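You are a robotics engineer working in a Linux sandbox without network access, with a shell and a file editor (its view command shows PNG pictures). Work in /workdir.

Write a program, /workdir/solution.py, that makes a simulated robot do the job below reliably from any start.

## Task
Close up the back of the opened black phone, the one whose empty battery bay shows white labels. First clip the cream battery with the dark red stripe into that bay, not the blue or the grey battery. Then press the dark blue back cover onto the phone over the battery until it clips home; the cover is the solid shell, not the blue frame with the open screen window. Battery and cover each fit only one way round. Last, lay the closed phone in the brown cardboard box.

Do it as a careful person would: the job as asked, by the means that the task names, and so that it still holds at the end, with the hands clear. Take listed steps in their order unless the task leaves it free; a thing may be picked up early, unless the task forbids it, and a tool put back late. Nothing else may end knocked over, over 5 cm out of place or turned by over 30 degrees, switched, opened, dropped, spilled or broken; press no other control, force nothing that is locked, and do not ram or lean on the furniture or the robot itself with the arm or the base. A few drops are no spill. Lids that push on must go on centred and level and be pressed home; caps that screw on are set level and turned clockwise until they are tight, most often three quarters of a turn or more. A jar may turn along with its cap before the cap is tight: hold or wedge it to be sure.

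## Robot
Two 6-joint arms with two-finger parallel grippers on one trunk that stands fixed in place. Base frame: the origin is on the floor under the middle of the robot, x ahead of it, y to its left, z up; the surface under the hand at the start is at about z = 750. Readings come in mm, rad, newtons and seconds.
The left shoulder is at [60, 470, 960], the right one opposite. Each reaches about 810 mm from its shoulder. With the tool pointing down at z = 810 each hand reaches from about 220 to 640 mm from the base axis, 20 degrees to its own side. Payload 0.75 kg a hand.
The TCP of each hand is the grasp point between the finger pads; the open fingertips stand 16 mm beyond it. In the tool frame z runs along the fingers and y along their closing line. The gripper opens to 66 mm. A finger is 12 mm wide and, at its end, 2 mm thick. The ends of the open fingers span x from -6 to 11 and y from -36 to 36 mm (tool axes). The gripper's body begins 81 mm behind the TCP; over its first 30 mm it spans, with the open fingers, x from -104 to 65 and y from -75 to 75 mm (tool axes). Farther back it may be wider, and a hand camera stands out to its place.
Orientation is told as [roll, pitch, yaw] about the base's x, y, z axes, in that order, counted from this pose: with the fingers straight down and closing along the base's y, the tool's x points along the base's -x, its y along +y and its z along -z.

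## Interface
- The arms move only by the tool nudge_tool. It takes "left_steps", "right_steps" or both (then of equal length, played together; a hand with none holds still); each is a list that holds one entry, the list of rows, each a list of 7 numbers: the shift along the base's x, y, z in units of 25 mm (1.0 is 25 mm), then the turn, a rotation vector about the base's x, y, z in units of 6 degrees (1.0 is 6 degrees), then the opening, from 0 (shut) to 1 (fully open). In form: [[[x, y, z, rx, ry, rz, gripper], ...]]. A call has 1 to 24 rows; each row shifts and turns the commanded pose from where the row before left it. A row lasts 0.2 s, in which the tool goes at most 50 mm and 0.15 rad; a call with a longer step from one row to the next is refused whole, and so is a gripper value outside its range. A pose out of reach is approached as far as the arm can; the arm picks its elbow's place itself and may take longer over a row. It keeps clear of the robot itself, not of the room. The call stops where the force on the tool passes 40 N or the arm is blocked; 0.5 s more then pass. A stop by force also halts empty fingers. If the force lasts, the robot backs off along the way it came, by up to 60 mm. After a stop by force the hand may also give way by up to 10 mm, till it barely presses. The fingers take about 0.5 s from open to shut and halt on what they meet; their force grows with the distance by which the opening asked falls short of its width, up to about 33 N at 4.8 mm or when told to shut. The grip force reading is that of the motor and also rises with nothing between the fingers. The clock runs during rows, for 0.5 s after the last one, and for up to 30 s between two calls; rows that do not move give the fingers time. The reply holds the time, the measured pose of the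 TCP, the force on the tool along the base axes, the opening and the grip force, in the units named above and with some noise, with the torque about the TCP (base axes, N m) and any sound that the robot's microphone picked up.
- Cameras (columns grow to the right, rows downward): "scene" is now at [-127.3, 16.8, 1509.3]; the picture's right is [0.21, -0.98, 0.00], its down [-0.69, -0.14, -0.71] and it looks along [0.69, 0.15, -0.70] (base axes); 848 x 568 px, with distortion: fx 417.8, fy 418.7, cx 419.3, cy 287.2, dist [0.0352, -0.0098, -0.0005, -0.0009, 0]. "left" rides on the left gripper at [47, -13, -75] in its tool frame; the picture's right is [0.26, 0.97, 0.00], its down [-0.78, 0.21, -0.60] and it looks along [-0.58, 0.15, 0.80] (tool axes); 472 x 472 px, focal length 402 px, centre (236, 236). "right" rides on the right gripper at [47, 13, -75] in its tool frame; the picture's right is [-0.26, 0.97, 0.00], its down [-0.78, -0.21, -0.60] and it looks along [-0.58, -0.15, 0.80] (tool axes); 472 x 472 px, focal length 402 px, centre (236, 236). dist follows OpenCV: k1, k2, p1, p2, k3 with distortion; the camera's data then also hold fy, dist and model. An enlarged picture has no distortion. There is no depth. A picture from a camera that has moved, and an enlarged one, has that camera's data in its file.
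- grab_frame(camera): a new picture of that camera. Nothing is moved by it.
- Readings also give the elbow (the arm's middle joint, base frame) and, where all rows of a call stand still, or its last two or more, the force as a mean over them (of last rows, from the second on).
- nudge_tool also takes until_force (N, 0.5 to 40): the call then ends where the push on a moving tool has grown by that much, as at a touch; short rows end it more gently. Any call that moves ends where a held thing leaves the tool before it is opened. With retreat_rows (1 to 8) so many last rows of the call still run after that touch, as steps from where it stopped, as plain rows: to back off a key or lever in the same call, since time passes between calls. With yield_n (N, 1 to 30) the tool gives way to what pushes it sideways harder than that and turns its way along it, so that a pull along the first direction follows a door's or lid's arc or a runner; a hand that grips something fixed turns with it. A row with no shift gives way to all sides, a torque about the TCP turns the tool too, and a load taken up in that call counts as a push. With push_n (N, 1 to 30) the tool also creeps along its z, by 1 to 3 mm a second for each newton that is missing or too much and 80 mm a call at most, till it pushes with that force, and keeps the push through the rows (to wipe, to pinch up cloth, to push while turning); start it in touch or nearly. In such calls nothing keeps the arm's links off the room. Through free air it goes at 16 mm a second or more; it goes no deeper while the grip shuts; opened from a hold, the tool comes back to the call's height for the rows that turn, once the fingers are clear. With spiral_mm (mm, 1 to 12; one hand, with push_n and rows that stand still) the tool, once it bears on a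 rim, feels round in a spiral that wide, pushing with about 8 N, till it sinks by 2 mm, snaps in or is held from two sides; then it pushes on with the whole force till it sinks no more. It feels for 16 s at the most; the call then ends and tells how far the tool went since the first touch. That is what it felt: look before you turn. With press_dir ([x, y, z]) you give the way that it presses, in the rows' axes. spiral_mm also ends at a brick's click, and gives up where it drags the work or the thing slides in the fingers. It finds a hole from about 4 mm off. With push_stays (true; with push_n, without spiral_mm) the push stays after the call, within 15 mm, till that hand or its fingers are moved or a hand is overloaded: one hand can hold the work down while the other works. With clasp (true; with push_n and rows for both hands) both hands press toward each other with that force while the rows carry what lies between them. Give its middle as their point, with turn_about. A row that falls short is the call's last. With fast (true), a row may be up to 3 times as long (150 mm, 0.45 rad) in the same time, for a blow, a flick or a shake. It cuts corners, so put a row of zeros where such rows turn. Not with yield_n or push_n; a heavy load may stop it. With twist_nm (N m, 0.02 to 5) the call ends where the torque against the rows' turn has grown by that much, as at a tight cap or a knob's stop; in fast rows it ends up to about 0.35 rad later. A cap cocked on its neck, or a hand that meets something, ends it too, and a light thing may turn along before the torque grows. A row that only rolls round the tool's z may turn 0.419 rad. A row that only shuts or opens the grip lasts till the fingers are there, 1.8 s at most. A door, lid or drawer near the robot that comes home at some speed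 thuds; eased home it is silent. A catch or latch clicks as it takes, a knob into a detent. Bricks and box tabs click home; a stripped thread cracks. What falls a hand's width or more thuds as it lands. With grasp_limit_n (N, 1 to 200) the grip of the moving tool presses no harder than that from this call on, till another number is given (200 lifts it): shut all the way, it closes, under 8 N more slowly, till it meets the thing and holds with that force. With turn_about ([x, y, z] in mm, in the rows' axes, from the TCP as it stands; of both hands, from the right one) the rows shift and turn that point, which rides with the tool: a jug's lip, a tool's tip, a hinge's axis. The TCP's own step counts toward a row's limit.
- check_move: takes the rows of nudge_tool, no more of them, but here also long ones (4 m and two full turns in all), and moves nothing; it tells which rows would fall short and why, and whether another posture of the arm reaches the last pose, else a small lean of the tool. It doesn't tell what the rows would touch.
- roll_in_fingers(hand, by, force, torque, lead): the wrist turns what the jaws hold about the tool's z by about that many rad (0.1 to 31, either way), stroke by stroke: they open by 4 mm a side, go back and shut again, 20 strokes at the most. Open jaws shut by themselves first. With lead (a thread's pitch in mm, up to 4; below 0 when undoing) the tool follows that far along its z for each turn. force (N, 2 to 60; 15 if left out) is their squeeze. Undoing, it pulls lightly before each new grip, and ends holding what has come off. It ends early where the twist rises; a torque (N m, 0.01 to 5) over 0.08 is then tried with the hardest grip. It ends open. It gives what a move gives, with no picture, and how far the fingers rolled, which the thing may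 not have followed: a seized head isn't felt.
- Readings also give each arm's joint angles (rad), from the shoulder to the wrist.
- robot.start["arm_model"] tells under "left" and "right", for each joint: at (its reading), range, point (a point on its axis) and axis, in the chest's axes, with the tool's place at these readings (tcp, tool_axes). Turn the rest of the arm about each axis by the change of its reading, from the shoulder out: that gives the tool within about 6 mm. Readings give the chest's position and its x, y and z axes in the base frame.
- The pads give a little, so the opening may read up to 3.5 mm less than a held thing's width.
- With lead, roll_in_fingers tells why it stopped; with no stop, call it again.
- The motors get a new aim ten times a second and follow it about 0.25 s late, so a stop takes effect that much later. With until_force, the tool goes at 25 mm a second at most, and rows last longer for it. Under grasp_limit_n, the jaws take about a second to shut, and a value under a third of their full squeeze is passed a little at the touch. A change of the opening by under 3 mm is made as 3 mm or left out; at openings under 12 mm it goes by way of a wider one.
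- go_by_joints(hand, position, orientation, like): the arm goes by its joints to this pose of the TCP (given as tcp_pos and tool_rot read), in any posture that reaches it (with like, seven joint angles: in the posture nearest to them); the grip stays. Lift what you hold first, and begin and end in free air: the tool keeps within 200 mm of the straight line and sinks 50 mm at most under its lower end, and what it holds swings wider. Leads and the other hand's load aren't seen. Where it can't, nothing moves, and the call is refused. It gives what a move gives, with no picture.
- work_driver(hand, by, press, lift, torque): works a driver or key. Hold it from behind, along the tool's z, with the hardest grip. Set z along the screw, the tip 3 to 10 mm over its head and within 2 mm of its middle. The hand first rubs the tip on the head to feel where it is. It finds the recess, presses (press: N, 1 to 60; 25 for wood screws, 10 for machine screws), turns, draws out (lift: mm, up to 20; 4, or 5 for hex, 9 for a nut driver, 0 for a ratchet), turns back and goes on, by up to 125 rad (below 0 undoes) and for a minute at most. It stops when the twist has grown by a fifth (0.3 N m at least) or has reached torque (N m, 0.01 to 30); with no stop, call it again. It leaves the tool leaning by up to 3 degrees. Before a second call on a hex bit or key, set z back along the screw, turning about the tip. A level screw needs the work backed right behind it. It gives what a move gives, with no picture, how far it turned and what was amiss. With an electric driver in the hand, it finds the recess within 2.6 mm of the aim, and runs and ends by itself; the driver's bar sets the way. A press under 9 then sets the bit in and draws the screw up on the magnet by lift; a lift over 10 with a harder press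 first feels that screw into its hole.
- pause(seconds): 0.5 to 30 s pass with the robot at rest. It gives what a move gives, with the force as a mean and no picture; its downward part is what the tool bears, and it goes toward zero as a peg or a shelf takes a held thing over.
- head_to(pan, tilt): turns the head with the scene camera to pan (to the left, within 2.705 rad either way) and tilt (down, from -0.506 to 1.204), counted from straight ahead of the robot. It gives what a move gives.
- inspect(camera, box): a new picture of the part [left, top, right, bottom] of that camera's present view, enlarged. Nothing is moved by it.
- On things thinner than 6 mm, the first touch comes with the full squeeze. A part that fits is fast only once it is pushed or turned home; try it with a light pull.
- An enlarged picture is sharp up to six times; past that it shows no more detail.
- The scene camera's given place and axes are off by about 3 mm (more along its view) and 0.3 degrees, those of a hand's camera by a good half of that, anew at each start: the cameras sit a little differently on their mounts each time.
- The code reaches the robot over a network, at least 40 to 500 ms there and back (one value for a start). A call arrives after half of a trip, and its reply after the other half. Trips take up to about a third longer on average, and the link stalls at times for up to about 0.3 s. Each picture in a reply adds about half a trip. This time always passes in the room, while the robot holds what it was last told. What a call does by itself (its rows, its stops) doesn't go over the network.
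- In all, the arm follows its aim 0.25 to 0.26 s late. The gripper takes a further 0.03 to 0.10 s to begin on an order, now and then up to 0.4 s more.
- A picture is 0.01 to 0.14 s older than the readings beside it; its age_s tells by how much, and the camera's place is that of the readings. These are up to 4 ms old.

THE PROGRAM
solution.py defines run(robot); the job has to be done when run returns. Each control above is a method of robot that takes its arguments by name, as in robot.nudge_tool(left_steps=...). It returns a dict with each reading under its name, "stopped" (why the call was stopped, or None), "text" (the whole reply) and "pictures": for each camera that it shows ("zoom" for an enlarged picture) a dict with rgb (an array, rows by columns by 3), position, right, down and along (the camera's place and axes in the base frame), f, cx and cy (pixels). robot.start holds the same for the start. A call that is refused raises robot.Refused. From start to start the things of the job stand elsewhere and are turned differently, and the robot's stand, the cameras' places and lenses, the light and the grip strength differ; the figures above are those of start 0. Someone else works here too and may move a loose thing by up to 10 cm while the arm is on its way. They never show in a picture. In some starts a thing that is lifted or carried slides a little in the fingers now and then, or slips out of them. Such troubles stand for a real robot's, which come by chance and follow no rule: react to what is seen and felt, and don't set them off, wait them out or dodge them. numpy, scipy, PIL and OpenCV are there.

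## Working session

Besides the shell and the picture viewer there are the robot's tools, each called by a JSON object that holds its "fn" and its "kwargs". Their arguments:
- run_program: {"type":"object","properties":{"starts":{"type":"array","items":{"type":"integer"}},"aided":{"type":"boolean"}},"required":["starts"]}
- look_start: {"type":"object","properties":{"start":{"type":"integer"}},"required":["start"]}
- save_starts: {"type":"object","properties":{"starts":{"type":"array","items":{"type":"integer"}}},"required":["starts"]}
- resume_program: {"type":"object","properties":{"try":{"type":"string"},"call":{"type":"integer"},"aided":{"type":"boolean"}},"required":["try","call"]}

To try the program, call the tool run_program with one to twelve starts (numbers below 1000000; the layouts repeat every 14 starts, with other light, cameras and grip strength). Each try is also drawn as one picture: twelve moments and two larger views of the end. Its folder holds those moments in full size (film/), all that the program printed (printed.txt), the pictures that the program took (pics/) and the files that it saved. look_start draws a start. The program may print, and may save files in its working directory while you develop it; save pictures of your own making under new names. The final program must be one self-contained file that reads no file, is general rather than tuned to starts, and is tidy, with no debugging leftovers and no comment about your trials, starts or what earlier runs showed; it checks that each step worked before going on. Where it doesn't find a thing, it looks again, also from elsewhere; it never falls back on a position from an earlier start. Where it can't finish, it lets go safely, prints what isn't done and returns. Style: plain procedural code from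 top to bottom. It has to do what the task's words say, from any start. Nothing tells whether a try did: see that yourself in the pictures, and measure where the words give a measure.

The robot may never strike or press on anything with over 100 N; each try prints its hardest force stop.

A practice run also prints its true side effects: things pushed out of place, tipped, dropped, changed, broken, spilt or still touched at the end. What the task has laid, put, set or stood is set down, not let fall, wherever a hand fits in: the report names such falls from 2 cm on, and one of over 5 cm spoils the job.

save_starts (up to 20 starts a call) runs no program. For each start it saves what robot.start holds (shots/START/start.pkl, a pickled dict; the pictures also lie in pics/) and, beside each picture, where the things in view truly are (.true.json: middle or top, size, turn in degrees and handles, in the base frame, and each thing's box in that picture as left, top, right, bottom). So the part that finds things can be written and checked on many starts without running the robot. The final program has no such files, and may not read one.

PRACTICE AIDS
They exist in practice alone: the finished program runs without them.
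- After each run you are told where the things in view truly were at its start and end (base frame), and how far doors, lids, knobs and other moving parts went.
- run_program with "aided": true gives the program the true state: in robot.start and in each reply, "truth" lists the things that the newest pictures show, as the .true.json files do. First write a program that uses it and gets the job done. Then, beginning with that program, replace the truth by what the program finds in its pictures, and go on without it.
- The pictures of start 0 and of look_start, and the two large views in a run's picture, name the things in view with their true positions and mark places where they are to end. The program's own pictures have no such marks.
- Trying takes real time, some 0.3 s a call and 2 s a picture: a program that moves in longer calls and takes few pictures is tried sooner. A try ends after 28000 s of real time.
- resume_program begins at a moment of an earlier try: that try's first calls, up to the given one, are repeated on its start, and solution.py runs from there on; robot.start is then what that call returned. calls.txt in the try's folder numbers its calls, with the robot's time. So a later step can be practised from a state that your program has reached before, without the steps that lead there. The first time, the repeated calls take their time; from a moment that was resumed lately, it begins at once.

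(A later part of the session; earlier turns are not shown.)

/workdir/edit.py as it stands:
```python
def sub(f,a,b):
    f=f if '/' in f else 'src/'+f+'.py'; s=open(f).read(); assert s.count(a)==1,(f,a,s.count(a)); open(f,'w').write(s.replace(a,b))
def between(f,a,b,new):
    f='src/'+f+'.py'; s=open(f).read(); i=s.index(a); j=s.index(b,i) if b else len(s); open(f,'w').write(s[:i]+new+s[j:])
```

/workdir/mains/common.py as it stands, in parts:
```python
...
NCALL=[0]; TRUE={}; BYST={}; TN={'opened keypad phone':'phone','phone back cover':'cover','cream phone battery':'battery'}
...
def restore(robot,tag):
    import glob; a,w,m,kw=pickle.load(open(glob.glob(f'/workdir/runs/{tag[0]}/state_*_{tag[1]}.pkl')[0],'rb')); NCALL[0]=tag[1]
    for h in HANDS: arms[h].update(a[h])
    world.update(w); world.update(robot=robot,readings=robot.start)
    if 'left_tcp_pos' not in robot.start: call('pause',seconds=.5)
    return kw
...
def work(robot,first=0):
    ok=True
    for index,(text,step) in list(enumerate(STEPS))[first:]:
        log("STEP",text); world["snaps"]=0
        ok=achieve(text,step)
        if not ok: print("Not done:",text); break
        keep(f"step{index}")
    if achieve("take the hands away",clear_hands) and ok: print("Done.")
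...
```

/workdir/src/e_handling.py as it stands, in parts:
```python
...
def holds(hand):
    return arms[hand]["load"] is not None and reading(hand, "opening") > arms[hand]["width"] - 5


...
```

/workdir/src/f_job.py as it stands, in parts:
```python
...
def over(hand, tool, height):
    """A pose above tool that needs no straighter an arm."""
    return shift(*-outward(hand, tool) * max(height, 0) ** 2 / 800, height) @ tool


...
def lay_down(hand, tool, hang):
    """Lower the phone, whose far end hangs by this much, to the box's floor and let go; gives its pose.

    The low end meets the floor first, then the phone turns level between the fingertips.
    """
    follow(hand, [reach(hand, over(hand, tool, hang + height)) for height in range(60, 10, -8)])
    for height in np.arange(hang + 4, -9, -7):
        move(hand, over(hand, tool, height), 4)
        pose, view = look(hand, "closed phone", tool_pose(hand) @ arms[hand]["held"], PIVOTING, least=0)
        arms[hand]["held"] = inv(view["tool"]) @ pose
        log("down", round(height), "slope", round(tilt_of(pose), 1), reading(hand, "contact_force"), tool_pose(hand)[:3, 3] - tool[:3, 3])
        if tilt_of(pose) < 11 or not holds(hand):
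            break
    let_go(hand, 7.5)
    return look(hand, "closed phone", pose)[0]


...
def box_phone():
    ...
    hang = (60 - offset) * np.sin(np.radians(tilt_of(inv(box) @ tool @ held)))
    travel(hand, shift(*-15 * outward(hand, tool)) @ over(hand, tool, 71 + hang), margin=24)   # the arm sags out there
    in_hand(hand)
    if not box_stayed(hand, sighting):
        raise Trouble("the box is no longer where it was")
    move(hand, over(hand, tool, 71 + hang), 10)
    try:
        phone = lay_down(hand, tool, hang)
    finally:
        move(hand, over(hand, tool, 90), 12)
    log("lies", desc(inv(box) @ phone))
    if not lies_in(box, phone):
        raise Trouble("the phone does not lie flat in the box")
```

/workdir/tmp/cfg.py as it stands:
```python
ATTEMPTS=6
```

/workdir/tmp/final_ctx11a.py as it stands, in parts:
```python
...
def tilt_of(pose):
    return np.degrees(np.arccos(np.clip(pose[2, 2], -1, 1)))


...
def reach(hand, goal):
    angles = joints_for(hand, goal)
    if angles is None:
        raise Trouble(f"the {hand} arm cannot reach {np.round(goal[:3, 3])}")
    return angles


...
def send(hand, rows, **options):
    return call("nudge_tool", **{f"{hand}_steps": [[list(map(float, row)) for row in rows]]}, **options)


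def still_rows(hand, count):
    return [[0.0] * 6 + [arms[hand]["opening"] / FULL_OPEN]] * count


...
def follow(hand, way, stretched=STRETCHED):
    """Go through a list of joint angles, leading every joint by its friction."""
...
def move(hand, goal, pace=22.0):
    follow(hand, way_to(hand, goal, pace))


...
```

```bash
cd /workdir && cat src/e_handling.py
```

```text
# ---------------------------------------------------------------- handling

def grip_at(x, depth, turned=False, lean=0.0):
    """The tool's pose in a thing's frame, with the fingertips astride it at x and depth mm under its top."""
    return shift(x, 0, -depth) @ turn(z=180 * turned) @ turn(y=lean) @ shift(3.2, 0, 16.4) @ DOWN


def ranked(options, doubt):
    """Options (cost, ...) without their cost, the cheapest first.

    With each setback the costs count for less, so that a move that fails is not chosen again and again.
    """
    luck = np.random.default_rng(world["setbacks"]).normal(size=len(options)) * doubt * max(0, world["setbacks"] - 2)
    return [options[index][1:] for index in np.argsort(luck + [option[0] for option in options])]


def outward(hand, pose):
    way = pose[:2, 3] - [60, 470 * SIDE[hand]]
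    return way / norm(way)


def before(hand, goal, height):
    """A pose on the slanting way down to goal, along which no joint has to turn back."""
    x, y = outward(hand, goal)
    slant = -0.35 * np.array([x, y]) + 0.2 * SIDE[hand] * np.array([-y, x])
    return shift(*height * slant) @ goal @ shift(z=-height)


def set_opening(hand, opening):
    arms[hand]["opening"] = min(opening, FULL_OPEN)
    play(hand, still_rows(hand, 2))


def rise(hand, height, pace=10.0):
    """Lift the hand, drawing it in a little where the arm would become too straight."""
    tool = tool_pose(hand)
    for back in np.linspace(0, 0.5 * height, 6):
        goal = shift(*-back * outward(hand, tool), height) @ tool
        angles = joints_for(hand, goal)
        if angles is not None and angles[2] > 0.72:
            break
    move(hand, goal, pace)


def travel(hand, goal, pace=16.0, margin=13):
    """Bring the tool with any load to goal, no higher than it takes to clear what stands in the way by margin mm."""
    arm, points = arms[hand], gripper_points(reading(hand, "opening"))
    if arm["load"]:
        points = np.vstack([points, apply(arm["held"], outline(arm["load"]))])
    way = [joints_now(hand)] + way_to(hand, goal, pace)
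    heights, farthest = np.arange(0, 130, 4), max(15, overhang(tool_pose(hand)), overhang(goal))
    needs = []
    for angles in way:
        pose = forward(hand, angles)[0]
        pose = placed(pose[:3, 3], arm["skew"] @ pose)
        lifted = apply(pose, points) + heights[:, None, None] * [0, 0, 1]
        blocked = (clearance(lifted, bodies_but()) < margin) | (lifted[..., 2].min(axis=1) < BENCH + 11)
        blocked |= [overhang(shift(z=height) @ pose) > farthest + 3 for height in heights]
        needs.append(heights[blocked].max(initial=-4) + 4)
    steps = np.arange(len(way))
    lifts = (needs - 12 * np.maximum(abs(steps[:, None] - steps) - 1, 0)).max(axis=1)
    stops = [(way[0], lift) for lift in range(12, lifts[0], 12)] + list(zip(way, lifts))[int(not lifts[0]):]
    stops += [(way[-1], lift) for lift in range(0, lifts[-1], 12)[::-1]]
    follow(hand, [moved_to(hand, angles, forward(hand, angles)[0][:3, 3] + [0, 0, lift]) for angles, lift in stops])


def park(hand):
    """Take the empty hand up and out of the head camera's view."""
    rest = shift(250, SIDE[hand] * 330, 960) @ DOWN
    if norm(tool_pose(hand)[:3, 3] - rest[:3, 3]) > 40:
        if tool_pose(hand)[2, 3] < BENCH + 90:
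            rise(hand, BENCH + 110 - tool_pose(hand)[2, 3], 20)
        travel(hand, rest, 35)


def hover(hand, tool, opening=FULL_OPEN):
    """Bring the open hand to a pose over the bench, with the other one out of the way."""
    park(other(hand))
    set_opening(hand, opening)
    if tool_pose(hand)[2, 3] < BENCH + 70:
        rise(hand, BENCH + 85 - tool_pose(hand)[2, 3], 20)
    if tool[2, 3] < BENCH + 110 and norm((tool - tool_pose(hand))[:3, 3]) > 80:
        travel(hand, before(hand, tool, 25), 30)   # the arm sags over a long way
    travel(hand, tool, 20)


def search_views(name):
    """Views in which to seek a thing, each with its area: with the head first, then with each hand from above."""
    for area in ([FAR_AREA, NEAR_AREA] if name == "box" else [NEAR_AREA, FAR_AREA]) + SIDE_AREAS:
        for hand in HANDS:
            park(hand)
        yield area_view(area), area
    for hand, (x, yaw, lean) in itertools.product(HANDS, ((180, 0, 0), (320, 0, 0), (520, 180, 32))):
        tool = shift(x, SIDE[hand] * 90, 950) @ turn(z=yaw - lean * SIDE[hand]) @ turn(y=lean) @ DOWN
        if joints_for(hand, tool) is not None:
            hover(hand, tool)
            yield hand_view(hand), (np.array([x + 80.0, SIDE[hand] * 90]), np.array([130.0, 130.0]))


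def examine(name, model, pose):
    """Look from close by at a thing that may have fallen, and at what lies beside it; gives its pose, or None."""
    length, _, height = size_of(name)
    middle, options = apply(pose, [0, 0, -height / 2]), []
    for hand, yaw in itertools.product(HANDS, range(0, 360, 30)):
        tool = before(hand, shift(*middle) @ turn(z=yaw) @ grip_at(-15 - length / 4, 0), 65)
        angles, ray = joints_for(hand, tool), middle - (tool @ arms[hand]["mount"])[:3, 3]
        if angles is not None and angles[2] > 0.75:
            squarely = abs(ray @ pose[:3, 2]) / norm(ray)
            foreign = name in PARTS and hand != PARTS[name]["hand"]
            options.append((0.1 * abs(angles[5]) + 0.2 * foreign + overhang(tool) / 100 - squarely, hand, tool))
    if not options:
        return None
    hand, tool = ranked(options, 0.05)[0]
    hover(hand, tool)
    view = hand_view(hand)
    pose, shares = locate(view, model, pose, FAR_OFF, 25)
    guess = spot(view, model, (middle[:2], (45, 45))) if merit_of(shares) < 0.85 else None
    if guess is not None:
        pose, shares = max((pose, shares), locate(view, model, guess, FAR_OFF, 0), key=lambda entry: merit_of(entry[1]))
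    note(view, model, pose, shares, tag=true_pose(name))
    if merit_of(shares) < 0.65 or not has_colours(view, model, pose):
        return None
    if model != name:
        flipped = pose @ shift(z=-height) @ turn(x=180)
        front, back = (pose, flipped) if apply(inv(pose), view["pose"][:3, 3])[2] > 0 else (flipped, pose)
        pose = front if has_colours(view, name, front) else back
    if name in PARTS and "phone" in world["bodies"] and not (name == "cover" and at_home(name, pose)):
        note_phone(view, name, pose)
    if name == "cover" and "cover stand" in world["bodies"]:
        note_spool(view)
    return pose


def at_phone(name, pose, margin):
    return "phone" in world["bodies"] and clearance(apply(pose, outline(name)), [column("phone")]) < margin


def at_home(name, pose):
    """Whether a part lies about in its place on the phone."""
    offset = gap_between(world["bodies"]["phone"][0] @ PARTS[name]["home"], pose)
    return np.all(abs(offset) < [12, 12, 15, 0.25, 0.25, 0.15])


def find(name):
    """Seek a thing, starting with both hands out of the way."""
    doubtful = world["setbacks"] % 3 == 2   # a step that keeps failing may rest on a wrong estimate
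    for view, area in search_views(name):
        near = np.all(abs(area[0] - NEAR_AREA[0]) < NEAR_AREA[1])
        for model in (name, "tumbled battery") if name == "battery" and near else (name,):
            pose = spot(hide_box(view, name), model, area)
            if pose is not None and name in PARTS:
                ray, above = pose[:3, 3] - view["pose"][:3, 3], lowest(name, pose) - BENCH
                if above < 0 or 40 < tilt_of(pose) < 140:
                    pose = shift(*-ray * above / ray[2]) @ pose
                if model != name or above < 18 or tilt_of(pose) > 5 or at_phone(name, pose, 10) or doubtful:
                    pose = examine(name, model, pose)
            elif pose is not None and name != "box" and near and tilt_of(pose) > 4:
                pose = examine(name, model, pose)
            if pose is not None:
                remember(name, pose)
                return pose
    raise Trouble(f"the {name} is nowhere to be seen")


def within_reach(hand, tools, bend=0.75):
    """Whether the arm reaches all these poses with its elbow bent by more than bend (rad)."""
    return all(angles is not None and angles[2] > bend for angles in (joints_for(hand, tool) for tool in tools))


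def width_in(name, grip):
    return abs(grip[:3, 1]) @ size_of(name)


def finger_room(hand, tool, opening, bodies):
    """How far the gripper keeps from these bodies on its slanting way down to tool."""
    points = gripper_points(opening)
    return clearance(np.vstack([apply(before(hand, tool, height), points) for height in (3, 12, 24, 40)]), bodies)


def lookout(hand, name, tool):
    """The pose on the way to tool from which the camera has the whole thing in view."""
    return before(hand, tool, 55) @ shift(x=max(0, size_of(name)[0] / 2 - 35))


def grip_room(hand, name, pose, grip):
    """The room that the fingers have for this grip; 0 if the thing lies too steeply or the arm does not reach."""
    tool = pose @ grip
    steep = abs(tool[2, 1]) > 0.28 or tool[2, 2] > -0.85
    if steep or not within_reach(hand, (tool, lookout(hand, name, tool)), 0.55):
        return 0
    room = finger_room(hand, tool, min(width_in(name, grip) + 15, FULL_OPEN), bodies_round(name, pose))
    return room * (room > 2)


def choose_grip(name, pose, goal, depth, hands, turns, spread=(0, -0.12, 0.12, -0.24, 0.24, -0.34, 0.34)):
    """The hand and grip that bring a thing from pose to goal with the fingers clear, or None.

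    The first hand is preferred. A leaning thing rocks when it is touched, so it is taken deeper where there is room.
    The phone is thick enough for leaning fingers, which reach farther.
    """
    face, options = upper_face(name, pose), []
    extras = (0, 3) if tilt_of(pose @ face) > 8 else (0,)
    leans = (0,) if name in PARTS else (0, -18, 18, -36, 36)
    for hand, turned, x, deeper, lean in itertools.product(hands, turns, size_of(name)[0] * np.array(spread), extras, leans):
        grip = face @ grip_at(x, depth + deeper, turned, lean)
        room = grip_room(hand, name, pose, grip)
        last = joints_for(hand, shift(z=5) @ goal @ face @ grip_at(x, depth, turned)) if room else None
        if last is not None:
            first = joints_for(hand, pose @ grip)
            sunk = lowest(name, pose) - apply(pose @ grip, gripper_points(width_in(name, grip) + 15))[:, 2].min()
            cost = 4 * hands.index(hand) + 2 * abs(last[5] - first[5]) + 0.15 * abs(x) + 0.5 * abs(lean) - 2.5 * deeper
            cost += 2 * max(0, 10 - room) + 40 * max(0, 0.8 - first[2]) + 0.15 * overhang(pose @ grip) + 5 * max(0, sunk + 0.5)
            options.append((cost, hand, grip))
    return next((option for option in ranked(options, 0.7)[:8] if clear_of_body(option[0], pose @ option[1])), None)


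def sight(hand, name, pose, tool, opening=FULL_OPEN):
    """Bring the open hand to the pose tool and find there a thing that lies about at pose."""
    hover(hand, tool, opening)
    seen, view = look(hand, name, pose, span=25)
    if apart(pose, seen) > 24 or norm(rotvec(seen @ inv(pose))) > 0.3:
        raise Trouble(f"the {name} has been moved")
    if name.endswith("phone") and tilt_of(pose) < 3 and tilt_of(seen) < 8:
        return learn_skew(hand, view, seen, level(pose))
    return seen


def unhook(hand, name, pose):
    """Draw a thing that was taken beside a stand away from it, so that it does not catch there on lifting."""
    points = apply(pose, outline(name))
    for body, stand in world["bodies"].items():
        if body.endswith("stand") and lowest(name, pose) < BENCH + 20 and clearance(points, [stand]) < 5:
            away = min(points[:, :2] - stand[0][:2, 3], key=norm)
            move(hand, shift(*12 * away / norm(away), 2) @ tool_pose(hand), 4)


def pick_up(hand, name, pose, grip, tolerance):
    """Take a thing that lies about at pose; tolerance is how far the fingers may be off the grip (tool axes)."""
    width = width_in(name, grip)
    pose = sight(hand, name, pose, lookout(hand, name, pose @ grip), width + 15)
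    if name.split()[-1] != "battery":
        move(hand, before(hand, pose @ grip, 45), 10)
    for _ in range(6):
        for height in (22, 9, 0):
            move(hand, before(hand, pose @ grip, height), 5)
            pose, view = look(hand, name, pose)
        miss = (inv(pose @ grip) @ view["tool"])[:3, 3]
        log("miss", miss)
        if np.all(abs(miss) < tolerance):
            break
        move(hand, before(hand, pose @ grip, 35), 10)
    else:
        raise Trouble(f"the fingers do not come to the right place at the {name}")
    arms[hand].update(load=name, held=inv(grip @ shift(miss[0], 0, miss[2])), width=width)
    forget(name)
    remember_stand(name, pose)
    set_opening(hand, 0)
    if abs(reading(hand, "opening") + 1 - width) > 3.5:
        set_opening(hand, width + 15)
        arms[hand]["load"] = None
        raise Trouble(f"the fingers missed the {name}")
    unhook(hand, name, pose)
    rise(hand, 16, 6)
    return in_hand(hand)


def holds(hand):
    return arms[hand]["load"] is not None and reading(hand, "opening") > arms[hand]["width"] - 5


def in_hand(hand):
    """Measure anew how the load sits in the fingers: its pose in the tool's frame."""
    arm = arms[hand]
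    if not holds(hand):
        raise Trouble(f"the {arm['load']} has slipped out of the fingers")
    pose, view = look(hand, arm["load"], tool_pose(hand) @ arm["held"], BY_SIDES if abs(arm["held"][1, 1]) > 0.7 else BY_ENDS)
    arm["held"] = inv(view["tool"]) @ pose
    return arm["held"]


def press(hand, most):
    """Bear down until something snaps or the hand stands with a push of most newtons, then ease off."""
    snaps = world["snaps"]
    for _ in range(25):
        height = tool_pose(hand)[2, 3]
        push = bear_down(hand, 3.0)
        log("press", reading(hand, "contact_force"), tool_pose(hand)[:3, 3])
        standing = height - tool_pose(hand)[2, 3] < 1.0
        if (push >= most and standing) or norm(reading(hand, "contact_force")) > 32 or world["snaps"] > snaps:
            break
    ease_off(hand)


def let_go(hand, wider=12.0):
    set_opening(hand, reading(hand, "opening") + wider)
    arms[hand]["load"] = None
    rise(hand, 24, 8)


def resting_pose(hand, place):
    """The tool's pose, with the fingers straight down, in which the load touches the bench at place."""
    arm = arms[hand]
    tool = place @ inv(arm["held"])
    tool = placed(tool[:3, 3], turn(z=np.degrees(np.arctan2(-tool[0, 1], tool[1, 1]))) @ DOWN)
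    return shift(z=BENCH - lowest(arm["load"], tool @ arm["held"])) @ tool


def set_down(hand, place):
    """Lay the load down at place, or end for end there if the wrist does not turn that far."""
    tool = resting_pose(hand, place)
    if joints_for(hand, tool) is None:
        tool = resting_pose(hand, place @ turn(z=180))
    travel(hand, before(hand, tool, 18))
    move(hand, before(hand, tool, 3), 5)
    press(hand, 8)
    let_go(hand)


def shove(hand, start, stride):
    """Lower the nearly shut fingers to the pose start and push along stride."""
    set_opening(hand, 14)
    for height in (25, 0):
        move(hand, before(hand, start, height), 8)
    glide(hand, shift(*stride) @ start)
    rise(hand, 25, 8)


def push_clear(name, pose):
    """Slide a thing that gives the fingers no hold out into the open, with the fingertips behind it or on its top."""
    others, points, corners = bodies_round(name, pose), apply(pose, outline(name)), apply(pose, corners_of(size_of(name)))
    middle, axis = corners.mean(axis=0), pose[:3, np.argmin(abs(pose[2, :2]))]
    options = []
    for quarter, distance in itertools.product(QUARTERS, (45, 80)):
        frame = shift(*middle) @ turn(z=np.degrees(np.arctan2(axis[1], axis[0])) + quarter)
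        stride = distance * frame[:3, 0]
        steps = np.linspace(0 * stride, stride, 5)
        rooms = clearance(points + steps[:, None], others)
        astray = np.maximum(0, abs(middle[:2] + stride[:2] - [300, 0]) - [35, 200]).sum()
        way_cost = 2 * astray - min(rooms[-1], 30) + 8 * max(0, min(rooms[0], 8) - min(rooms[1:])) + 0.1 * distance
        x, _, z = np.min(sorted(apply(inv(frame), corners), key=lambda corner: corner[0])[:4], axis=0)
        breadth = np.ptp(apply(inv(frame), corners)[:, 1])
        touches = [(cost + 8 * abs(side), shift(x - 15, 0.28 * breadth * side, z + up) @ turn(y=lean))
                   for cost, up, lean in ((5, 0.5, 0), (13, 3.5, 25)) for side in (0, -1, 1)]
        touches += [(0, shift(z=size_of(name)[2] / 2 - 6))] if abs(pose[2, 2]) > 0.96 else []
        for hand, yaw, (cost, touch) in itertools.product(HANDS, QUARTERS, touches):
            start, above = frame @ touch @ turn(z=yaw) @ grip_at(0, 0), frame @ turn(z=yaw) @ grip_at(-25, -65)
            if within_reach(hand, (start, shift(*stride) @ start, above)):
                room = min(finger_room(hand, shift(*step) @ start, 14, others + [TRUNK]) for step in steps)
                cost += way_cost + 4 * max(0, 8 - room) + 15 * max(0, 3 - room) + 0.1 * overhang(start)
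                options.append((cost + abs(reach(hand, start)[5]), hand, start, stride, above))
    if not options:
        raise Trouble(f"no hand reaches the {name}")
    hand, start, stride, above = ranked(options, 2)[0]
    log("push clear", name, hand, round(min(option[0] for option in options)), stride, start[:3, 3] - middle)
    seen = sight(hand, name, pose, above)
    shove(hand, shift(*(seen - pose)[:3, 3]) @ start, stride)


def edge_grips(name, pose):
    """Grips for a part that lies any way up, the handiest first: (hand, grip, quarter, lean).

    quarter turns the part's frame so that its upper edge lies at +x; lean is that of the tool in the turned frame.
    """
    options = []
    for hand, quarter, turned, outer in itertools.product(HANDS, QUARTERS, (False, True), (1, 0.5, 0, -0.5)):
        frame = pose @ turn(z=quarter)
        length, width, height = abs(turn(z=quarter)[:3, :3]) @ size_of(name)
        slope = (np.degrees(np.arctan2(frame[2, 0], frame[2, 2])) + 90) % 360 - 90
        if width > 56 or abs(frame[2, 1]) > 0.45 or not -10 < slope < 190 or (slope > 35 and outer < 1):
            continue
        back = 20 * np.clip((slope - 100) // 25, 0, 2)
        depth = (1 + 3 * outer) * frame[2, 0] ** 2 + (0.3 if height < 6 else 1.5) - back / 20
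        grip = (turn(z=quarter) @ shift(outer * (length / 2 - 6), 0, -height / 2) @ turn(y=slope - back)
                @ grip_at(0, depth, turned))
        room = finger_room(hand, pose @ grip, min(width + 15, FULL_OPEN), bodies_round(name, pose) + [TRUNK])
        stops = [before(hand, pose @ grip, up) for up in (0, 25, 55)]
        if room > 2 and max(map(overhang, stops)) < 14 and within_reach(hand, stops):
            cost = 2 * max(0, 10 - room) + 30 * abs(frame[2, 1]) + 0.3 * overhang(pose @ grip) + 2 * abs(outer)
            options.append((cost + abs(reach(hand, pose @ grip)[5]), hand, grip, quarter, slope - back))
    return ranked(options, 1.5)


def swing_down(name, hand, grip, quarter, lean, place):
    """The tool's poses that stand a part on its far edge and lower it toward lying face up at place, as far as they can."""
    length, _, height = abs(turn(z=quarter)[:3, :3]) @ size_of(name)
    hinge, first = place @ turn(z=quarter) @ shift(-length / 2, 0, -height), np.clip(lean - 35, 0, 78)
    held = shift(length / 2, 0, height) @ turn(z=-quarter) @ grip
    start = hinge @ turn(y=-first) @ held
    arc = [apply(hinge @ turn(y=-slope) @ held, [3.2, 0, 13]) for slope in np.linspace(first, min(first, 15), 8)]
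    tools = []
    for tool in (shift(*pinch - arc[0]) @ start for pinch in arc):
        room = clearance(apply(tool, gripper_points(FULL_OPEN)), bodies_but(name) + [TRUNK])
        if room < 8 or apply(tool, GRIPPER_BODY)[:, 2].min() < BENCH + 12 or overhang(tool) > 14:
            break
        tools.append(tool)
    return tools if tools and within_reach(hand, tools + [shift(z=40) @ start]) else []
```

```bash
cd /workdir && cat build.sh; cat src/z_run.py; ls mains; cat mains/full.py; ls src; grep -n "BYSTANDER" -r --include=*.py . | grep -v "^./runs" | grep -v "^./tmp" | head
```

```text
#!/bin/bash
cd /workdir
if [ -n "$1" ]; then cat src/[a-y]_*.py mains/common.py "$@" > solution.py
else cat src/[a-z]_*.py | grep -vE '^\s*(log|note|keep)\(' > solution.py; fi
python3 -m py_compile solution.py


def run(robot):
    begin(robot)
    undone = [text for text, _ in STEPS]
    for text, step in STEPS:
        world["snaps"] = 0
        if not achieve(text, step):
            break
        undone.remove(text)
    if not achieve("take the hands away", clear_hands):
        undone.append("take the hands away")
    print("Not done: " + ", ".join(undone) if undone else "Done.")
bat1.py
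bat2.py
box1.py
common.py
cov1.py
cov2.py
drag.py
drops.py
false1.py
false2.py
far.py
fine_test.py
flip.py
flow1.py
flow2.py
full.py
joint_test.py
motion_test.py
noise_test.py
orbit.py
pdrop.py
peek.py
peek2.py
press1.py
probe.py
res.py
res2.py
seat1.py
shape.py
slips.py
stretch.py
survey_data.py
def test(robot):
    begin(robot); work(robot)
a_motion.py
b_vision.py
c_room.py
d_seeing.py
e_handling.py
f_job.py
g_run.py
z_run.py
./sum.py:7:        if not re.search(r'SEAT|BYSTANDER|Trouble|TRUTH|Not done|EXIT|CRASH|Error|lies|heard: [^s]|calibrated .* 0\.[0-7]',l): continue
./mains/common.py:30:            if abs(now-was).max()>2.5: print('   BYSTANDER',t['name'],'#',NCALL[0],was,'->',now); BYST[t['name']]=now
```

```bash
cd /workdir && cat mains/common.py; sed -n 150,200p runs/070_start109/trace.txt | cut -c1-220; grep -n "^18[0-9]\|^19[0-9]\|^17[0-9]" runs/070_start109/calls.txt
```

```text
import sys,pickle,os
def desc(p): return f"{p[:3,3].round(1)} rpy {Rotation.from_matrix(p[:3,:3]).as_euler('xyz',degrees=True).round(1)}"
def sh(s): return ' '.join(f'{k}:{v:.2f}' for k,v in sorted(s.items()))
def extra(r):
    return [l for l in r['text'].split('\n') if not l.startswith(('left_','right_','time','chest','head pan')) and 'joints allow' not in l]
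NCALL=[0]; TRUE={}; BYST={}; TN={'opened keypad phone':'phone','phone back cover':'cover','cream phone battery':'battery'}
def truth(name=None):
    if name is None:
        if TRUE: call('grab_frame',camera='scene')
        return 'TRUTH '+' '.join(f"{k}{[int(v) for v in t['centre']]} yaw {int(t['yaw']-90)} tilt {t.get('tilt')}" for k,t in TRUE.items())
    if name not in TRUE or 'phone' not in TRUE: return ''
    P,Q=(shift(*TRUE[k]['centre'])@turn(z=TRUE[k]['yaw']-90) for k in ('phone',name)); d=inv(P@PARTS[name]['home'])@Q
    return f"true {d[:3,3].round(0)} yaw {yaw_of(d):.0f} tilt {TRUE[name].get('tilt')}"
def true_pose(name):
    t=TRUE.get({'closed phone':'cover'}.get(name,name.split()[-1]))
    return f"TRUE {[int(v) for v in t['centre'][:2]]} top {t['foot_top_z'][1]:.0f} yaw {t['yaw']-90:.0f} tilt {t.get('tilt')}" if t else ''
def off_plan(hand,name,phone,pose):
    return 'off plan '+desc(inv(phone@pose)@tool_pose(hand)@arms[hand]['held'])+str(reading(hand,'contact_force'))
_call=call
def call(name,**a):
    r=_call(name,**a); NCALL[0]+=1
    if name=='nudge_tool':
        h='left' if 'left_steps' in a else 'right'
        open('trace.txt','a').write(f"{NCALL[0]} {h[0]} n{len(a[h+'_steps'][0])} q{np.round(r[h+'_joint angles'],3)[[0,1,3,5]].tolist()} p{np.round(r[h+'_tcp_pos']).astype(int).tolist()} F{np.round(r[h+'_contact_force']).astype(int).tolist()} o{r[h+'_opening']} {'STOP' if r['stopped'] else ''}\n")
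    for t in r.get('truth') or []:
        if t['name'] in TN: TRUE[TN[t['name']]]=t
        elif 'centre' in t and ('yaw' in t or 'now' in t):
            now=np.r_[t['centre'],t.get('yaw',t.get('now'))]; was=BYST.setdefault(t['name'],now)
            if abs(now-was).max()>2.5: print('   BYSTANDER',t['name'],'#',NCALL[0],was,'->',now); BYST[t['name']]=now
    if name in('nudge_tool','pause') and (extra(r) or r['stopped']): print('   #',NCALL[0],r['time'],r['stopped'],extra(r))
    return r
SHOT=[0]
def shot(view,items,tag=''):
    im=(255*(view['rgb'][...,::-1]/255.)**.75).astype(np.uint8).copy()
    for name,pose in items:
        m=MODELS[name]; s=showing(view,m,pose)
        for a in project(view,apply(pose,m['points'][s])):
            if 0<a[0]<im.shape[1] and 0<a[1]<im.shape[0] and not view['hidden'][int(a[1]),int(a[0])]: cv2.circle(im,(int(a[0]*4-2),int(a[1]*4-2)),3,(0,255,0),-1,cv2.LINE_AA,2)
    cv2.putText(im,f'{SHOT[0]} {tag}',(5,20),0,.6,(0,0,255),2); cv2.imwrite(f'v{SHOT[0]:03d}.jpg',im); SHOT[0]+=1
def keep(tag,**kw):
    pickle.dump((arms,{k:v for k,v in world.items() if k not in('robot','readings')},world['robot'].start.get('arm_model'),kw),open(f'state_{tag}_{NCALL[0]}.pkl','wb')); print('KEPT',tag,'call',NCALL[0])
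def restore(robot,tag):
    import glob; a,w,m,kw=pickle.load(open(glob.glob(f'/workdir/runs/{tag[0]}/state_*_{tag[1]}.pkl')[0],'rb')); NCALL[0]=tag[1]
    for h in HANDS: arms[h].update(a[h])
    world.update(w); world.update(robot=robot,readings=robot.start)
    if 'left_tcp_pos' not in robot.start: call('pause',seconds=.5)
    return kw
def note(view,name,pose,shares,args=None,tag=""):
    pickle.dump((dict(view,rgb=view['rgb'].astype(np.uint8)),name,pose,args),open(f'w{SHOT[0]:03d}.pkl','wb'))
    print(f'  [{SHOT[0]}] #{NCALL[0]}',name,desc(pose),sh(shares),tag); shot(view,[(name,pose)],name)
def log(*a): print('  ',*a)
def work(robot,first=0):
    ok=True
    for index,(text,step) in list(enumerate(STEPS))[first:]:
        log("STEP",text); world["snaps"]=0
        ok=achieve(text,step)
        if not ok: print("Not done:",text); break
        keep(f"step{index}")
    if achieve("take the hands away",clear_hands) and ok: print("Done.")
def run(robot):
    sys.stdout=open('out.txt','w',buffering=1); np.set_printoptions(suppress=True,linewidth=250,precision=1)
    try: test(robot)
    except SystemExit as e: print('EXIT',e)
    except Exception:
        import traceback; print('CRASH',traceback.format_exc()[-900:])
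170:170 283.3 s nudge_tool
171:171 284.9 s nudge_tool
172:172 285.2 s grab_frame
173:173 290.5 s nudge_tool
174:174 290.8 s grab_frame
175:175 292.1 s inspect
176:176 295.5 s nudge_tool
177:177 301.2 s nudge_tool
178:178 305.8 s nudge_tool
179:179 309.2 s nudge_tool
180:180 309.4 s grab_frame
181:181 312.0 s nudge_tool
182:182 312.3 s grab_frame
183:183 316.4 s nudge_tool
184:184 316.7 s grab_frame
185:185 322.3 s nudge_tool
186:186 322.6 s grab_frame
187:187 327.8 s nudge_tool
188:188 328.1 s grab_frame
189:189 333.4 s nudge_tool
190:190 333.6 s grab_frame
191:191 338.2 s nudge_tool
192:192 338.5 s grab_frame
193:193 340.9 s nudge_tool
194:194 344.1 s nudge_tool
195:195 344.5 s grab_frame
196:196 351.1 s nudge_tool
197:197 354.6 s nudge_tool
198:198 354.9 s grab_frame
199:199 361.0 s nudge_tool
```

```bash
cd /workdir && cat > mains/box2.py <<'E'
_call2=call
def call(name,**a):
    r=_call2(name,**a)
    if name=='nudge_tool' and NCALL[0]>170:
        h='left' if 'left_steps' in a else 'right'
        z=_call2('inspect',camera='scene',box=[380,130,540,250]); NCALL[0]-=1
        cv2.imwrite(f'z{NCALL[0]}.png',z['pictures']['zoom']['rgb'][...,::-1])
        for t in z.get('truth') or []:
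            if t['name'].startswith('box') or t['name'].startswith('opened'): print('     T',NCALL[0],t['name'][:4],t['centre'],t.get('yaw'),t.get('tilt'),t.get('foot_top_z'),end='')
        print('  F',r[h+'_contact_force'],r[h+'_opening'],r[h+'_grip_force'])
    return r
def test(robot):
    restore(robot,('070_start109',154)); work(robot,3)
E
echo "ATTEMPTS=2" > tmp/cfg.py; ./build.sh mains/box2.py tmp/cfg.py; grep -n "FAR_AREA =\|def area_view" -A8 src/d_seeing.py | head -40; grep -n "BOX_DEPTH" src/*.py
```

```text
14:FAR_AREA = (np.array([580.0, 0.0]), np.array([170.0, 250.0]))
15-SIDE_AREAS = [(np.array([400.0, 380.0 * side]), np.array([200.0, 150.0])) for side in (1, -1)]
16-TIPPED = [turn(), *(turn(x=angle) for angle in (15, -15, 30, -30)), *(turn(y=angle) for angle in (12, -12, 25, -25))]
17-TUMBLED = [*(turn(x=angle) for angle in (180, 90, 60, 120, 30, 150)), *(turn(y=angle) for angle in (90, -90, 60, -60, 35, -35))]
18-ATTITUDES = {"box": [turn()], "tumbled battery": TUMBLED, "cover": TIPPED + [turn(x=180), turn(x=55), turn(x=-55)]}
19-
20-
21-def merit_of(shares):
22-    return np.average(list(shares.values()), weights=[1 + (part == "body") for part in shares])
--
34:def area_view(area):
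35-    """An enlarged picture of an area (middle, half size) of the bench."""
36-    middle, half = area
37-    return head_view([[*(middle + (half + 30) * [x, y]), z] for x in (-1, 1) for y in (-1, 1) for z in (BENCH, BENCH + 50)])
38-
39-
40-def hide_arm(view, hand):
41-    """Mark the part of a head camera's picture that the arm and its load cover."""
42-    tool, elbow = tool_pose(hand), reading(hand, "elbow")
src/f_job.py:6:BOX_DEPTH = 6.5
src/f_job.py:279:        tool = place @ grip_at(0, BOX_DEPTH, lean=lean)
src/f_job.py:365:    log("laying", hand, desc(inv(box) @ tool @ inv(grip_at(0, BOX_DEPTH))), offset, joints_for(hand, tool).round(3).tolist())
src/f_job.py:366:    grips = [grip_at(offset, BOX_DEPTH), grip_at(-offset, BOX_DEPTH, turned=True)]
```

{"fn": "resume_program", "kwargs": {"try": "070_start109", "call": 154, "aided": true}}

```text
start 109: the program ran to its end; ended at 284 s after 18 calls; force stops 0; side effects: cover is still touched; picture: runs/072_start109/film.png
truly, at the start (base frame, mm): opened keypad phone middle [358.0, -21.0, 756.0], turned 92.0 degrees; box for repaired phones top [593.0, -57.0, 758.0], turned -21.0 degrees; cream phone battery middle [400.0, -150.0, 788.0], turned 90.0 degrees; small transformer middle [404.0, -151.0, 767.0], turned 90.0 degrees; phone back cover middle [400.0, 100.0, 781.0], turned 90.0 degrees; solder wire spool middle [416.0, 100.0, 763.0], turned 90.0 degrees; hot air heat knob middle [469.0, -302.0, 808.0], turned to -0.0 degrees (shut -120.0, open 120.0); hot air switch middle [474.0, -345.0, 807.0], turned to 12.0 degrees (shut 12.0, open -12.0); hot air station middle [545.0, -316.0, 817.0], turned -90.0 degrees; hot air station flex middle [513.0, 67.0, 758.0]; hot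 air station plug middle [510.0, 300.0, 783.0], turned 90.0 degrees; grey phone battery middle [545.0, 150.0, 753.0], turned 172.0 degrees; hot air handpiece middle [584.0, -238.0, 795.0], turned -180.0 degrees; box for repaired phones middle [594.0, -57.0, 785.0], turned -21.0 degrees; hot air cradle middle [593.0, -238.0, 780.0], turned 90.0 degrees; blue phone battery middle [605.0, 125.0, 753.0], turned -160.0 degrees
truly, at the end (base frame, mm): opened keypad phone middle [283.0, -35.0, 771.0], turned -1.0 degrees; box for repaired phones top [593.0, -57.0, 758.0], turned -21.0 degrees; phone back cover middle [283.0, -35.0, 774.0], turned -2.0 degrees; small transformer middle [405.0, -150.0, 767.0], turned 90.0 degrees; solder wire spool middle [416.0, 100.0, 763.0], turned 90.0 degrees; green flux lid middle [330.0, 430.0, 771.0], turned 90.0 degrees; flux jar middle [330.0, 430.0, 762.0], turned 90.0 degrees; hot air station flex middle [513.0, 67.0, 758.0]; box for repaired phones middle [594.0, -57.0, 785.0], turned -21.0 degrees; hot air station plug middle [510.0, 300.0, 783.0], turned 90.0 degrees; parts tray middle [330.0, 550.0, 759.0], turned 90.0 degrees; charging hub plug middle [510.0, 397.0, 783.0], turned 90.0 degrees; grey phone battery middle [545.0, 150.0, 753.0], turned 172.0 degrees; blue phone battery middle [605.0, 125.0, 753.0], turned -160.0 degrees; hot air cradle middle [593.0, -238.0, 780.0], turned 90.0 degrees; hot air handpiece middle [584.0, -238.0, 795.0], turned -180.0 degrees
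truly, parts that move: hot air heat knob turns from -120 (shut) to 120 (open) degrees: -0 at the start, -0 to -0 on the way, -0 at the end; hot air switch turns from 12 (shut) to -12 (open) degrees: 12 at the start, 12 to 12 on the way, 12 at the end
```

```bash
cd /workdir && cat runs/072_start109/out.txt | cut -c1-250 | tail -30
```

```text
   STEP lay the phone in the box
  [0] #157 box [595.9 -57.7 817.8] rpy [  0.    2.8 -21.5] body:0.99 
  [1] #158 closed phone [279.4 -35.2 767.5] rpy [  3.4   0.8 -92.1] body:0.99 windows:0.69 
   laying right [-15.9  -3.6 -39.1] rpy [  3.4  33.9 -88.1] 0 [0.552, 1.084, 0.815, 0.52, 0.892, 2.146]
  [2] #162 closed phone [289.7 -40.3 761.5] rpy [  1.8   0.4 -91.8] body:0.98 windows:1.00 
  [3] #165 closed phone [287.4 -39.7 760.5] rpy [  1.3   0.3 -91.9] body:1.00 
  [4] #167 closed phone [286.8 -39.7 760.4] rpy [  1.3   0.1 -91.9] body:1.00 windows:1.00 
  [5] #169 closed phone [286.7 -39.5 760.3] rpy [  1.3   0.1 -91.9] body:1.00 windows:1.00 
   miss [-1.  -0.3 -0.1]
     T 171 open [283.0, -35.0, 770.0] -1.0 1 [765.0, 776.0]CRASH hand, way_to(hand, goal, pace))
    ~~~~~~^^^^^^^^^^^^^^^^^^^^^^^^^^^^^^^^
  File "solution.py", line 265, in follow
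    play(hand, rows_between(hand, commands) + still_rows(hand, 1))
    ~~~~^^^^^^^^^^^^^^^^^^^^^^^^^^^^^^^^^^^^^^^^^^^^^^^^^^^^^^^^^^
  File "solution.py", line 208, in play
    stopped = send(hand, rows[index:index + 24])["stopped"]
              ~~~~^^^^^^^^^^^^^^^^^^^^^^^^^^^^^^
  File "solution.py", line 188, in send
    return call("nudge_tool", **{f"{hand}_steps": [[list(map(float, row)) for row in rows]]}, **options)
  File "solution.py", line 1758, in call
    if t['name'].startswith('box') or t['name'].startswith('opened'): print('     T',NCALL[0],t['name'][:4],t['centre'],t.get('yaw'),t.get('tilt'),t.get('foot_top_z'),end='')
                                                                                                            ~^^^^^^^^^^
KeyError: 'centre'
```

```bash
cd /workdir && cat > mains/box2.py <<'E'
_call2=call
FROM=[174]
def call(name,**a):
    r=_call2(name,**a)
    if name=='nudge_tool' and NCALL[0]>FROM[0]:
        h='left' if 'left_steps' in a else 'right'
        z=_call2('inspect',camera='scene',box=[370,120,550,250]); NCALL[0]-=1
        cv2.imwrite(f'z{NCALL[0]}.png',z['pictures']['zoom']['rgb'][...,::-1])
        for t in z.get('truth') or []:
            if 'centre' in t and t['name'].startswith(('box','opened')): print('     T',NCALL[0],t['name'][:4],t['centre'],t.get('yaw'),t.get('tilt'),t.get('foot_top_z'),end='')
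        print('  F',r[h+'_contact_force'],r[h+'_opening'],r[h+'_grip_force'])
    return r
def test(robot):
    restore(robot,('070_start109',154)); work(robot,3)
E
./build.sh mains/box2.py tmp/cfg.py
```

```text
(no output)
```

{"fn": "resume_program", "kwargs": {"try": "070_start109", "call": 154, "aided": true}}

```text
start 109: the program ran to its end; ended at 378 s after 61 calls; force stops 0; side effects: none; picture: runs/073_start109/film.png
truly, at the start (base frame, mm): opened keypad phone middle [358.0, -21.0, 756.0], turned 92.0 degrees; box for repaired phones top [593.0, -57.0, 758.0], turned -21.0 degrees; cream phone battery middle [400.0, -150.0, 788.0], turned 90.0 degrees; small transformer middle [404.0, -151.0, 767.0], turned 90.0 degrees; phone back cover middle [400.0, 100.0, 781.0], turned 90.0 degrees; solder wire spool middle [416.0, 100.0, 763.0], turned 90.0 degrees; hot air heat knob middle [469.0, -302.0, 808.0], turned to -0.0 degrees (shut -120.0, open 120.0); hot air switch middle [474.0, -345.0, 807.0], turned to 12.0 degrees (shut 12.0, open -12.0); hot air station middle [545.0, -316.0, 817.0], turned -90.0 degrees; hot air station flex middle [513.0, 67.0, 758.0]; hot air station plug middle [510.0, 300.0, 783.0], turned 90.0 degrees; grey phone battery middle [545.0, 150.0, 753.0], turned 172.0 degrees; hot air handpiece middle [584.0, -238.0, 795.0], turned -180.0 degrees; box for repaired phones middle [594.0, -57.0, 785.0], turned -21.0 degrees; hot air cradle middle [593.0, -238.0, 780.0], turned 90.0 degrees; blue phone battery middle [605.0, 125.0, 753.0], turned -160.0 degrees
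truly, at the end (base frame, mm): opened keypad phone middle [574.0, -56.0, 764.0], turned -21.0 degrees; box for repaired phones top [592.0, -55.0, 758.0], turned -22.0 degrees; green flux lid middle [330.0, 430.0, 771.0], turned 90.0 degrees; flux jar middle [330.0, 430.0, 762.0], turned 90.0 degrees; hot air heat knob middle [469.0, -302.0, 808.0], turned to -0.0 degrees (shut -120.0, open 120.0); hot air switch middle [474.0, -345.0, 807.0], turned to 12.0 degrees (shut 12.0, open -12.0); small transformer middle [405.0, -150.0, 767.0], turned 90.0 degrees; hot air station plug middle [510.0, 300.0, 783.0], turned 90.0 degrees; parts tray middle [330.0, 550.0, 759.0], turned 90.0 degrees; charging hub plug middle [510.0, 397.0, 783.0], turned 90.0 degrees; hot air station middle [545.0, -316.0, 817.0], turned -90.0 degrees; solder wire spool middle [416.0, 100.0, 763.0], turned 90.0 degrees; hot air handpiece middle [584.0, -238.0, 795.0], turned -180.0 degrees; grey phone battery middle [545.0, 150.0, 753.0], turned 172.0 degrees; hot air cradle middle [593.0, -238.0, 780.0], turned 90.0 degrees; hot air station flex middle [517.0, 58.0, 762.0]
truly, parts that move: hot air heat knob turns from -120 (shut) to 120 (open) degrees: -0 at the start, -0 to -0 on the way, -0 at the end; hot air switch turns from 12 (shut) to -12 (open) degrees: 12 at the start, 12 to 12 on the way, 12 at the end
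```

```bash
cd /workdir && cat runs/073_start109/out.txt | cut -c1-250 | tail -60
```

```text
   STEP lay the phone in the box
  [0] #157 box [595.9 -57.7 817.8] rpy [ -0.   -2.8 158.5] body:0.99 
  [1] #158 closed phone [279.4 -35.2 767.5] rpy [  3.3   0.7 -92.2] body:0.99 windows:0.68 
   laying right [ 15.9   3.6 -39.1] rpy [ 3.4 33.9 91.9] 0 [0.552, 1.084, 0.815, 0.52, 0.892, 2.146]
  [2] #162 closed phone [289.7 -40.2 761.4] rpy [  2.    0.4 -91.8] body:0.99 windows:1.00 
  [3] #165 closed phone [287.3 -39.2 760.8] rpy [  1.7  -0.3 -91.8] body:1.00 
  [4] #167 closed phone [286.7 -39.6 760.5] rpy [  1.3   0.1 -91.8] body:1.00 windows:1.00 
  [5] #169 closed phone [286.5 -39.5 760.7] rpy [  1.3   0.1 -91.8] body:1.00 windows:1.00 
   miss [ 0.8 -1.6 -0.7]
  [6] #172 closed phone [285.3 -38.6 773.5] rpy [  1.3  -0.1 -91.6] body:1.00 windows:1.00 
  [7] #174 closed phone [556.6 -68.3 873.4] rpy [  -0.4   33.1 -112.7] body:0.93 windows:0.78 
  [8] #175 box [595.7 -57.7 818.1] rpy [  0.   -2.8 158.5] body:0.98 
     T 176 open [567.0, -59.0, 877.0] -21.0 33 [840.0, 914.0]     T 176 box  [594.0, -57.0, 785.0] -21.0 3 [750.0, 821.0]  F [-13.1, -7.2, -0.1] 50.9 32.7
     T 177 open [573.0, -54.0, 844.0] -21.0 34 [807.0, 881.0]     T 177 box  [594.0, -57.0, 785.0] -21.0 3 [750.0, 821.0]  F [5.4, 3.4, 4.2] 50.9 33.6
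     T 178 open [573.0, -51.0, 819.0] -21.0 33 [782.0, 856.0]     T 178 box  [594.0, -57.0, 785.0] -21.0 3 [750.0, 821.0]  F [2.8, 1.1, 4.3] 50.9 33.0
     T 179 open [576.0, -50.0, 811.0] -20.0 33 [774.0, 848.0]     T 179 box  [594.0, -57.0, 785.0] -21.0 3 [750.0, 821.0]  F [6.1, 3.4, 4.5] 50.9 32.7
  [9] #180 closed phone [575.9 -54.5 814.9] rpy [   0.4   34.8 -111. ] body:0.72 windows:0.87 
   down 38 slope 34.8 [6.1 3.4 4.5] [-1.8  0.7 38.7]
     T 181 open [574.0, -53.0, 799.0] -21.0 33 [763.0, 836.0]     T 181 box  [594.0, -57.0, 785.0] -21.0 3 [750.0, 821.0]  F [5.7, 3.5, 3.5] 50.9 32.9
  [10] #182 closed phone [575.1 -56.2 804.7] rpy [  -0.3   33.9 -111.6] body:0.75 windows:0.65 
   down 31 slope 33.9 [5.7 3.5 3.5] [-3.3 -1.9 27.4]
     T 183 open [578.0, -52.0, 797.0] -21.0 33 [760.0, 834.0]     T 183 box  [594.0, -57.0, 785.0] -21.0 3 [750.0, 821.0]  F [5.3, 3.1, 3.8] 50.9 32.9
  [11] #184 closed phone [579.2 -55.9 802.6] rpy [   0.4   35.3 -111.5] body:0.53 windows:0.64 
   down 24 slope 35.3 [5.3 3.1 3.8] [ 0.5 -0.9 24.9]
   BYSTANDER box for repaired phones # 185 [594. -57. 785. -21.] -> [591. -55. 783. -21.]
     T 185 open [576.0, -50.0, 790.0] -21.0 31 [756.0, 825.0]     T 185 box  [590.0, -55.0, 783.0] -21.0 2 [750.0, 816.0]  F [3.4, 1.7, 5.0] 50.9 32.2
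  [12] #186 closed phone [579.4 -52.5 801. ] rpy [   0.4   31.4 -111.1] body:0.80 windows:0.20 
   down 17 slope 31.4 [3.4 1.7 5. ] [-0.9  0.4 18. ]
     T 187 open [576.0, -50.0, 784.0] -21.0 24 [756.0, 813.0]     T 187 box  [592.0, -55.0, 783.0] -21.0 2 [750.0, 816.0]  F [-0.7, 1.2, 7.4] 50.9 33.2
  [13] #188 closed phone [578.9 -55.2 793.2] rpy [   0.4   28.3 -111.5] body:0.51 windows:0.78 
   down 10 slope 28.3 [-0.7  1.2  7.4] [-0.8  1.4 11.7]
     T 189 open [576.0, -54.0, 772.0] -20.0 11 [755.0, 789.0]     T 189 box  [593.0, -56.0, 784.0] -21.0 2 [750.0, 818.0]  F [-13.2, -6.2, 6.9] 50.9 33.1
  [14] #190 closed phone [580.4 -53.6 784.4] rpy [   0.    11.8 -111.4] body:0.74 windows:0.07 
   down 3 slope 11.8 [-13.2  -6.2   6.9] [-1.5 -1.1 -0.7]
     T 191 open [574.0, -56.0, 765.0] -20.0 6 [755.0, 775.0]     T 191 box  [593.0, -56.0, 783.0] -22.0 2 [750.0, 816.0]  F [-4.3, -3.1, 8.0] 50.9 32.8
  [15] #192 closed phone [577.9 -60.4 778. ] rpy [  -0.5    4.5 -111.6] body:0.57 windows:0.60 
   down -4 slope 4.6 [-4.3 -3.1  8. ] [-2.4 -3.1 -8.1]
     T 193 open [573.0, -56.0, 762.0] -21.0 3 [756.0, 768.0]     T 193 box  [592.0, -56.0, 783.0] -22.0 2 [750.0, 815.0]  F [-23.5, -14.4, 6.7] 58.9 0.1
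   BYSTANDER box for repaired phones # 194 [591. -55. 783. -21.] -> [592. -57. 786. -22.]
     T 194 open [574.0, -56.0, 764.0] -21.0 3 [756.0, 773.0]     T 194 box  [592.0, -57.0, 786.0] -22.0 3 [750.0, 821.0]  F [-2.8, -1.8, -8.2] 58.9 0.2
  [16] #195 closed phone [576.2 -56.7 768.9] rpy [   2.     3.3 -111.4] body:0.90 windows:1.00 
     T 196 open [574.0, -56.0, 764.0] -21.0 3 [756.0, 773.0]     T 196 box  [592.0, -57.0, 786.0] -22.0 3 [750.0, 821.0]  F [9.1, 5.8, -0.1] 58.9 0.0
     T 197 open [574.0, -56.0, 764.0] -21.0 3 [756.0, 773.0]     T 197 box  [592.0, -57.0, 786.0] -22.0 3 [750.0, 821.0]  F [1.7, 0.6, -8.1] 58.9 0.1
   lies [ 16.4   6.3 -46.8] rpy [ 4.8  3.3 90.2]
KEPT step3 call 197
     T 198 open [574.0, -56.0, 764.0] -21.0 3 [756.0, 773.0]     T 198 box  [592.0, -57.0, 786.0] -22.0 3 [750.0, 821.0]  F [14.6, 8.9, -2.1] 58.9 0.1
     T 199 open [574.0, -56.0, 764.0] -21.0 3 [756.0, 773.0]  F [11.2, 6.2, 1.0] 58.9 0.0
Done.
```

```bash
cd /workdir && cp -r src tmp/src_ctx12_start && cat > /tmp/e.py <<'E'
from edit import *
sub('f_job','''    The low end meets the floor first, then the phone turns level between the fingertips.
    """
    follow(hand, [reach(hand, over(hand, tool, hang + height)) for height in range(60, 10, -8)])
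''','''    The low end meets the floor first, then the phone turns level between the fingertips.
    A light grip lets it turn without bearing hard on the box.
    """
    follow(hand, [reach(hand, over(hand, tool, hang + height)) for height in range(60, 10, -8)])
    limit_grip(hand, 9)
''')
sub('f_job','''tilt_of(pose) < 11 or not holds(hand)''','''tilt_of(pose) < 15 or not holds(hand)''')
sub('f_job','''    finally:
        move(hand, over(hand, tool, 90), 12)
''','''    finally:
        limit_grip(hand, 200)
        move(hand, over(hand, tool, 90), 12)
''')
sub('e_handling','''def rise(hand, height''','''def limit_grip(hand, newtons):
    send(hand, still_rows(hand, 2), grasp_limit_n=newtons)


def rise(hand, height''')
E
PYTHONPATH=. python3 /tmp/e.py && ./build.sh mains/box2.py tmp/cfg.py
```

```text
(no output)
```

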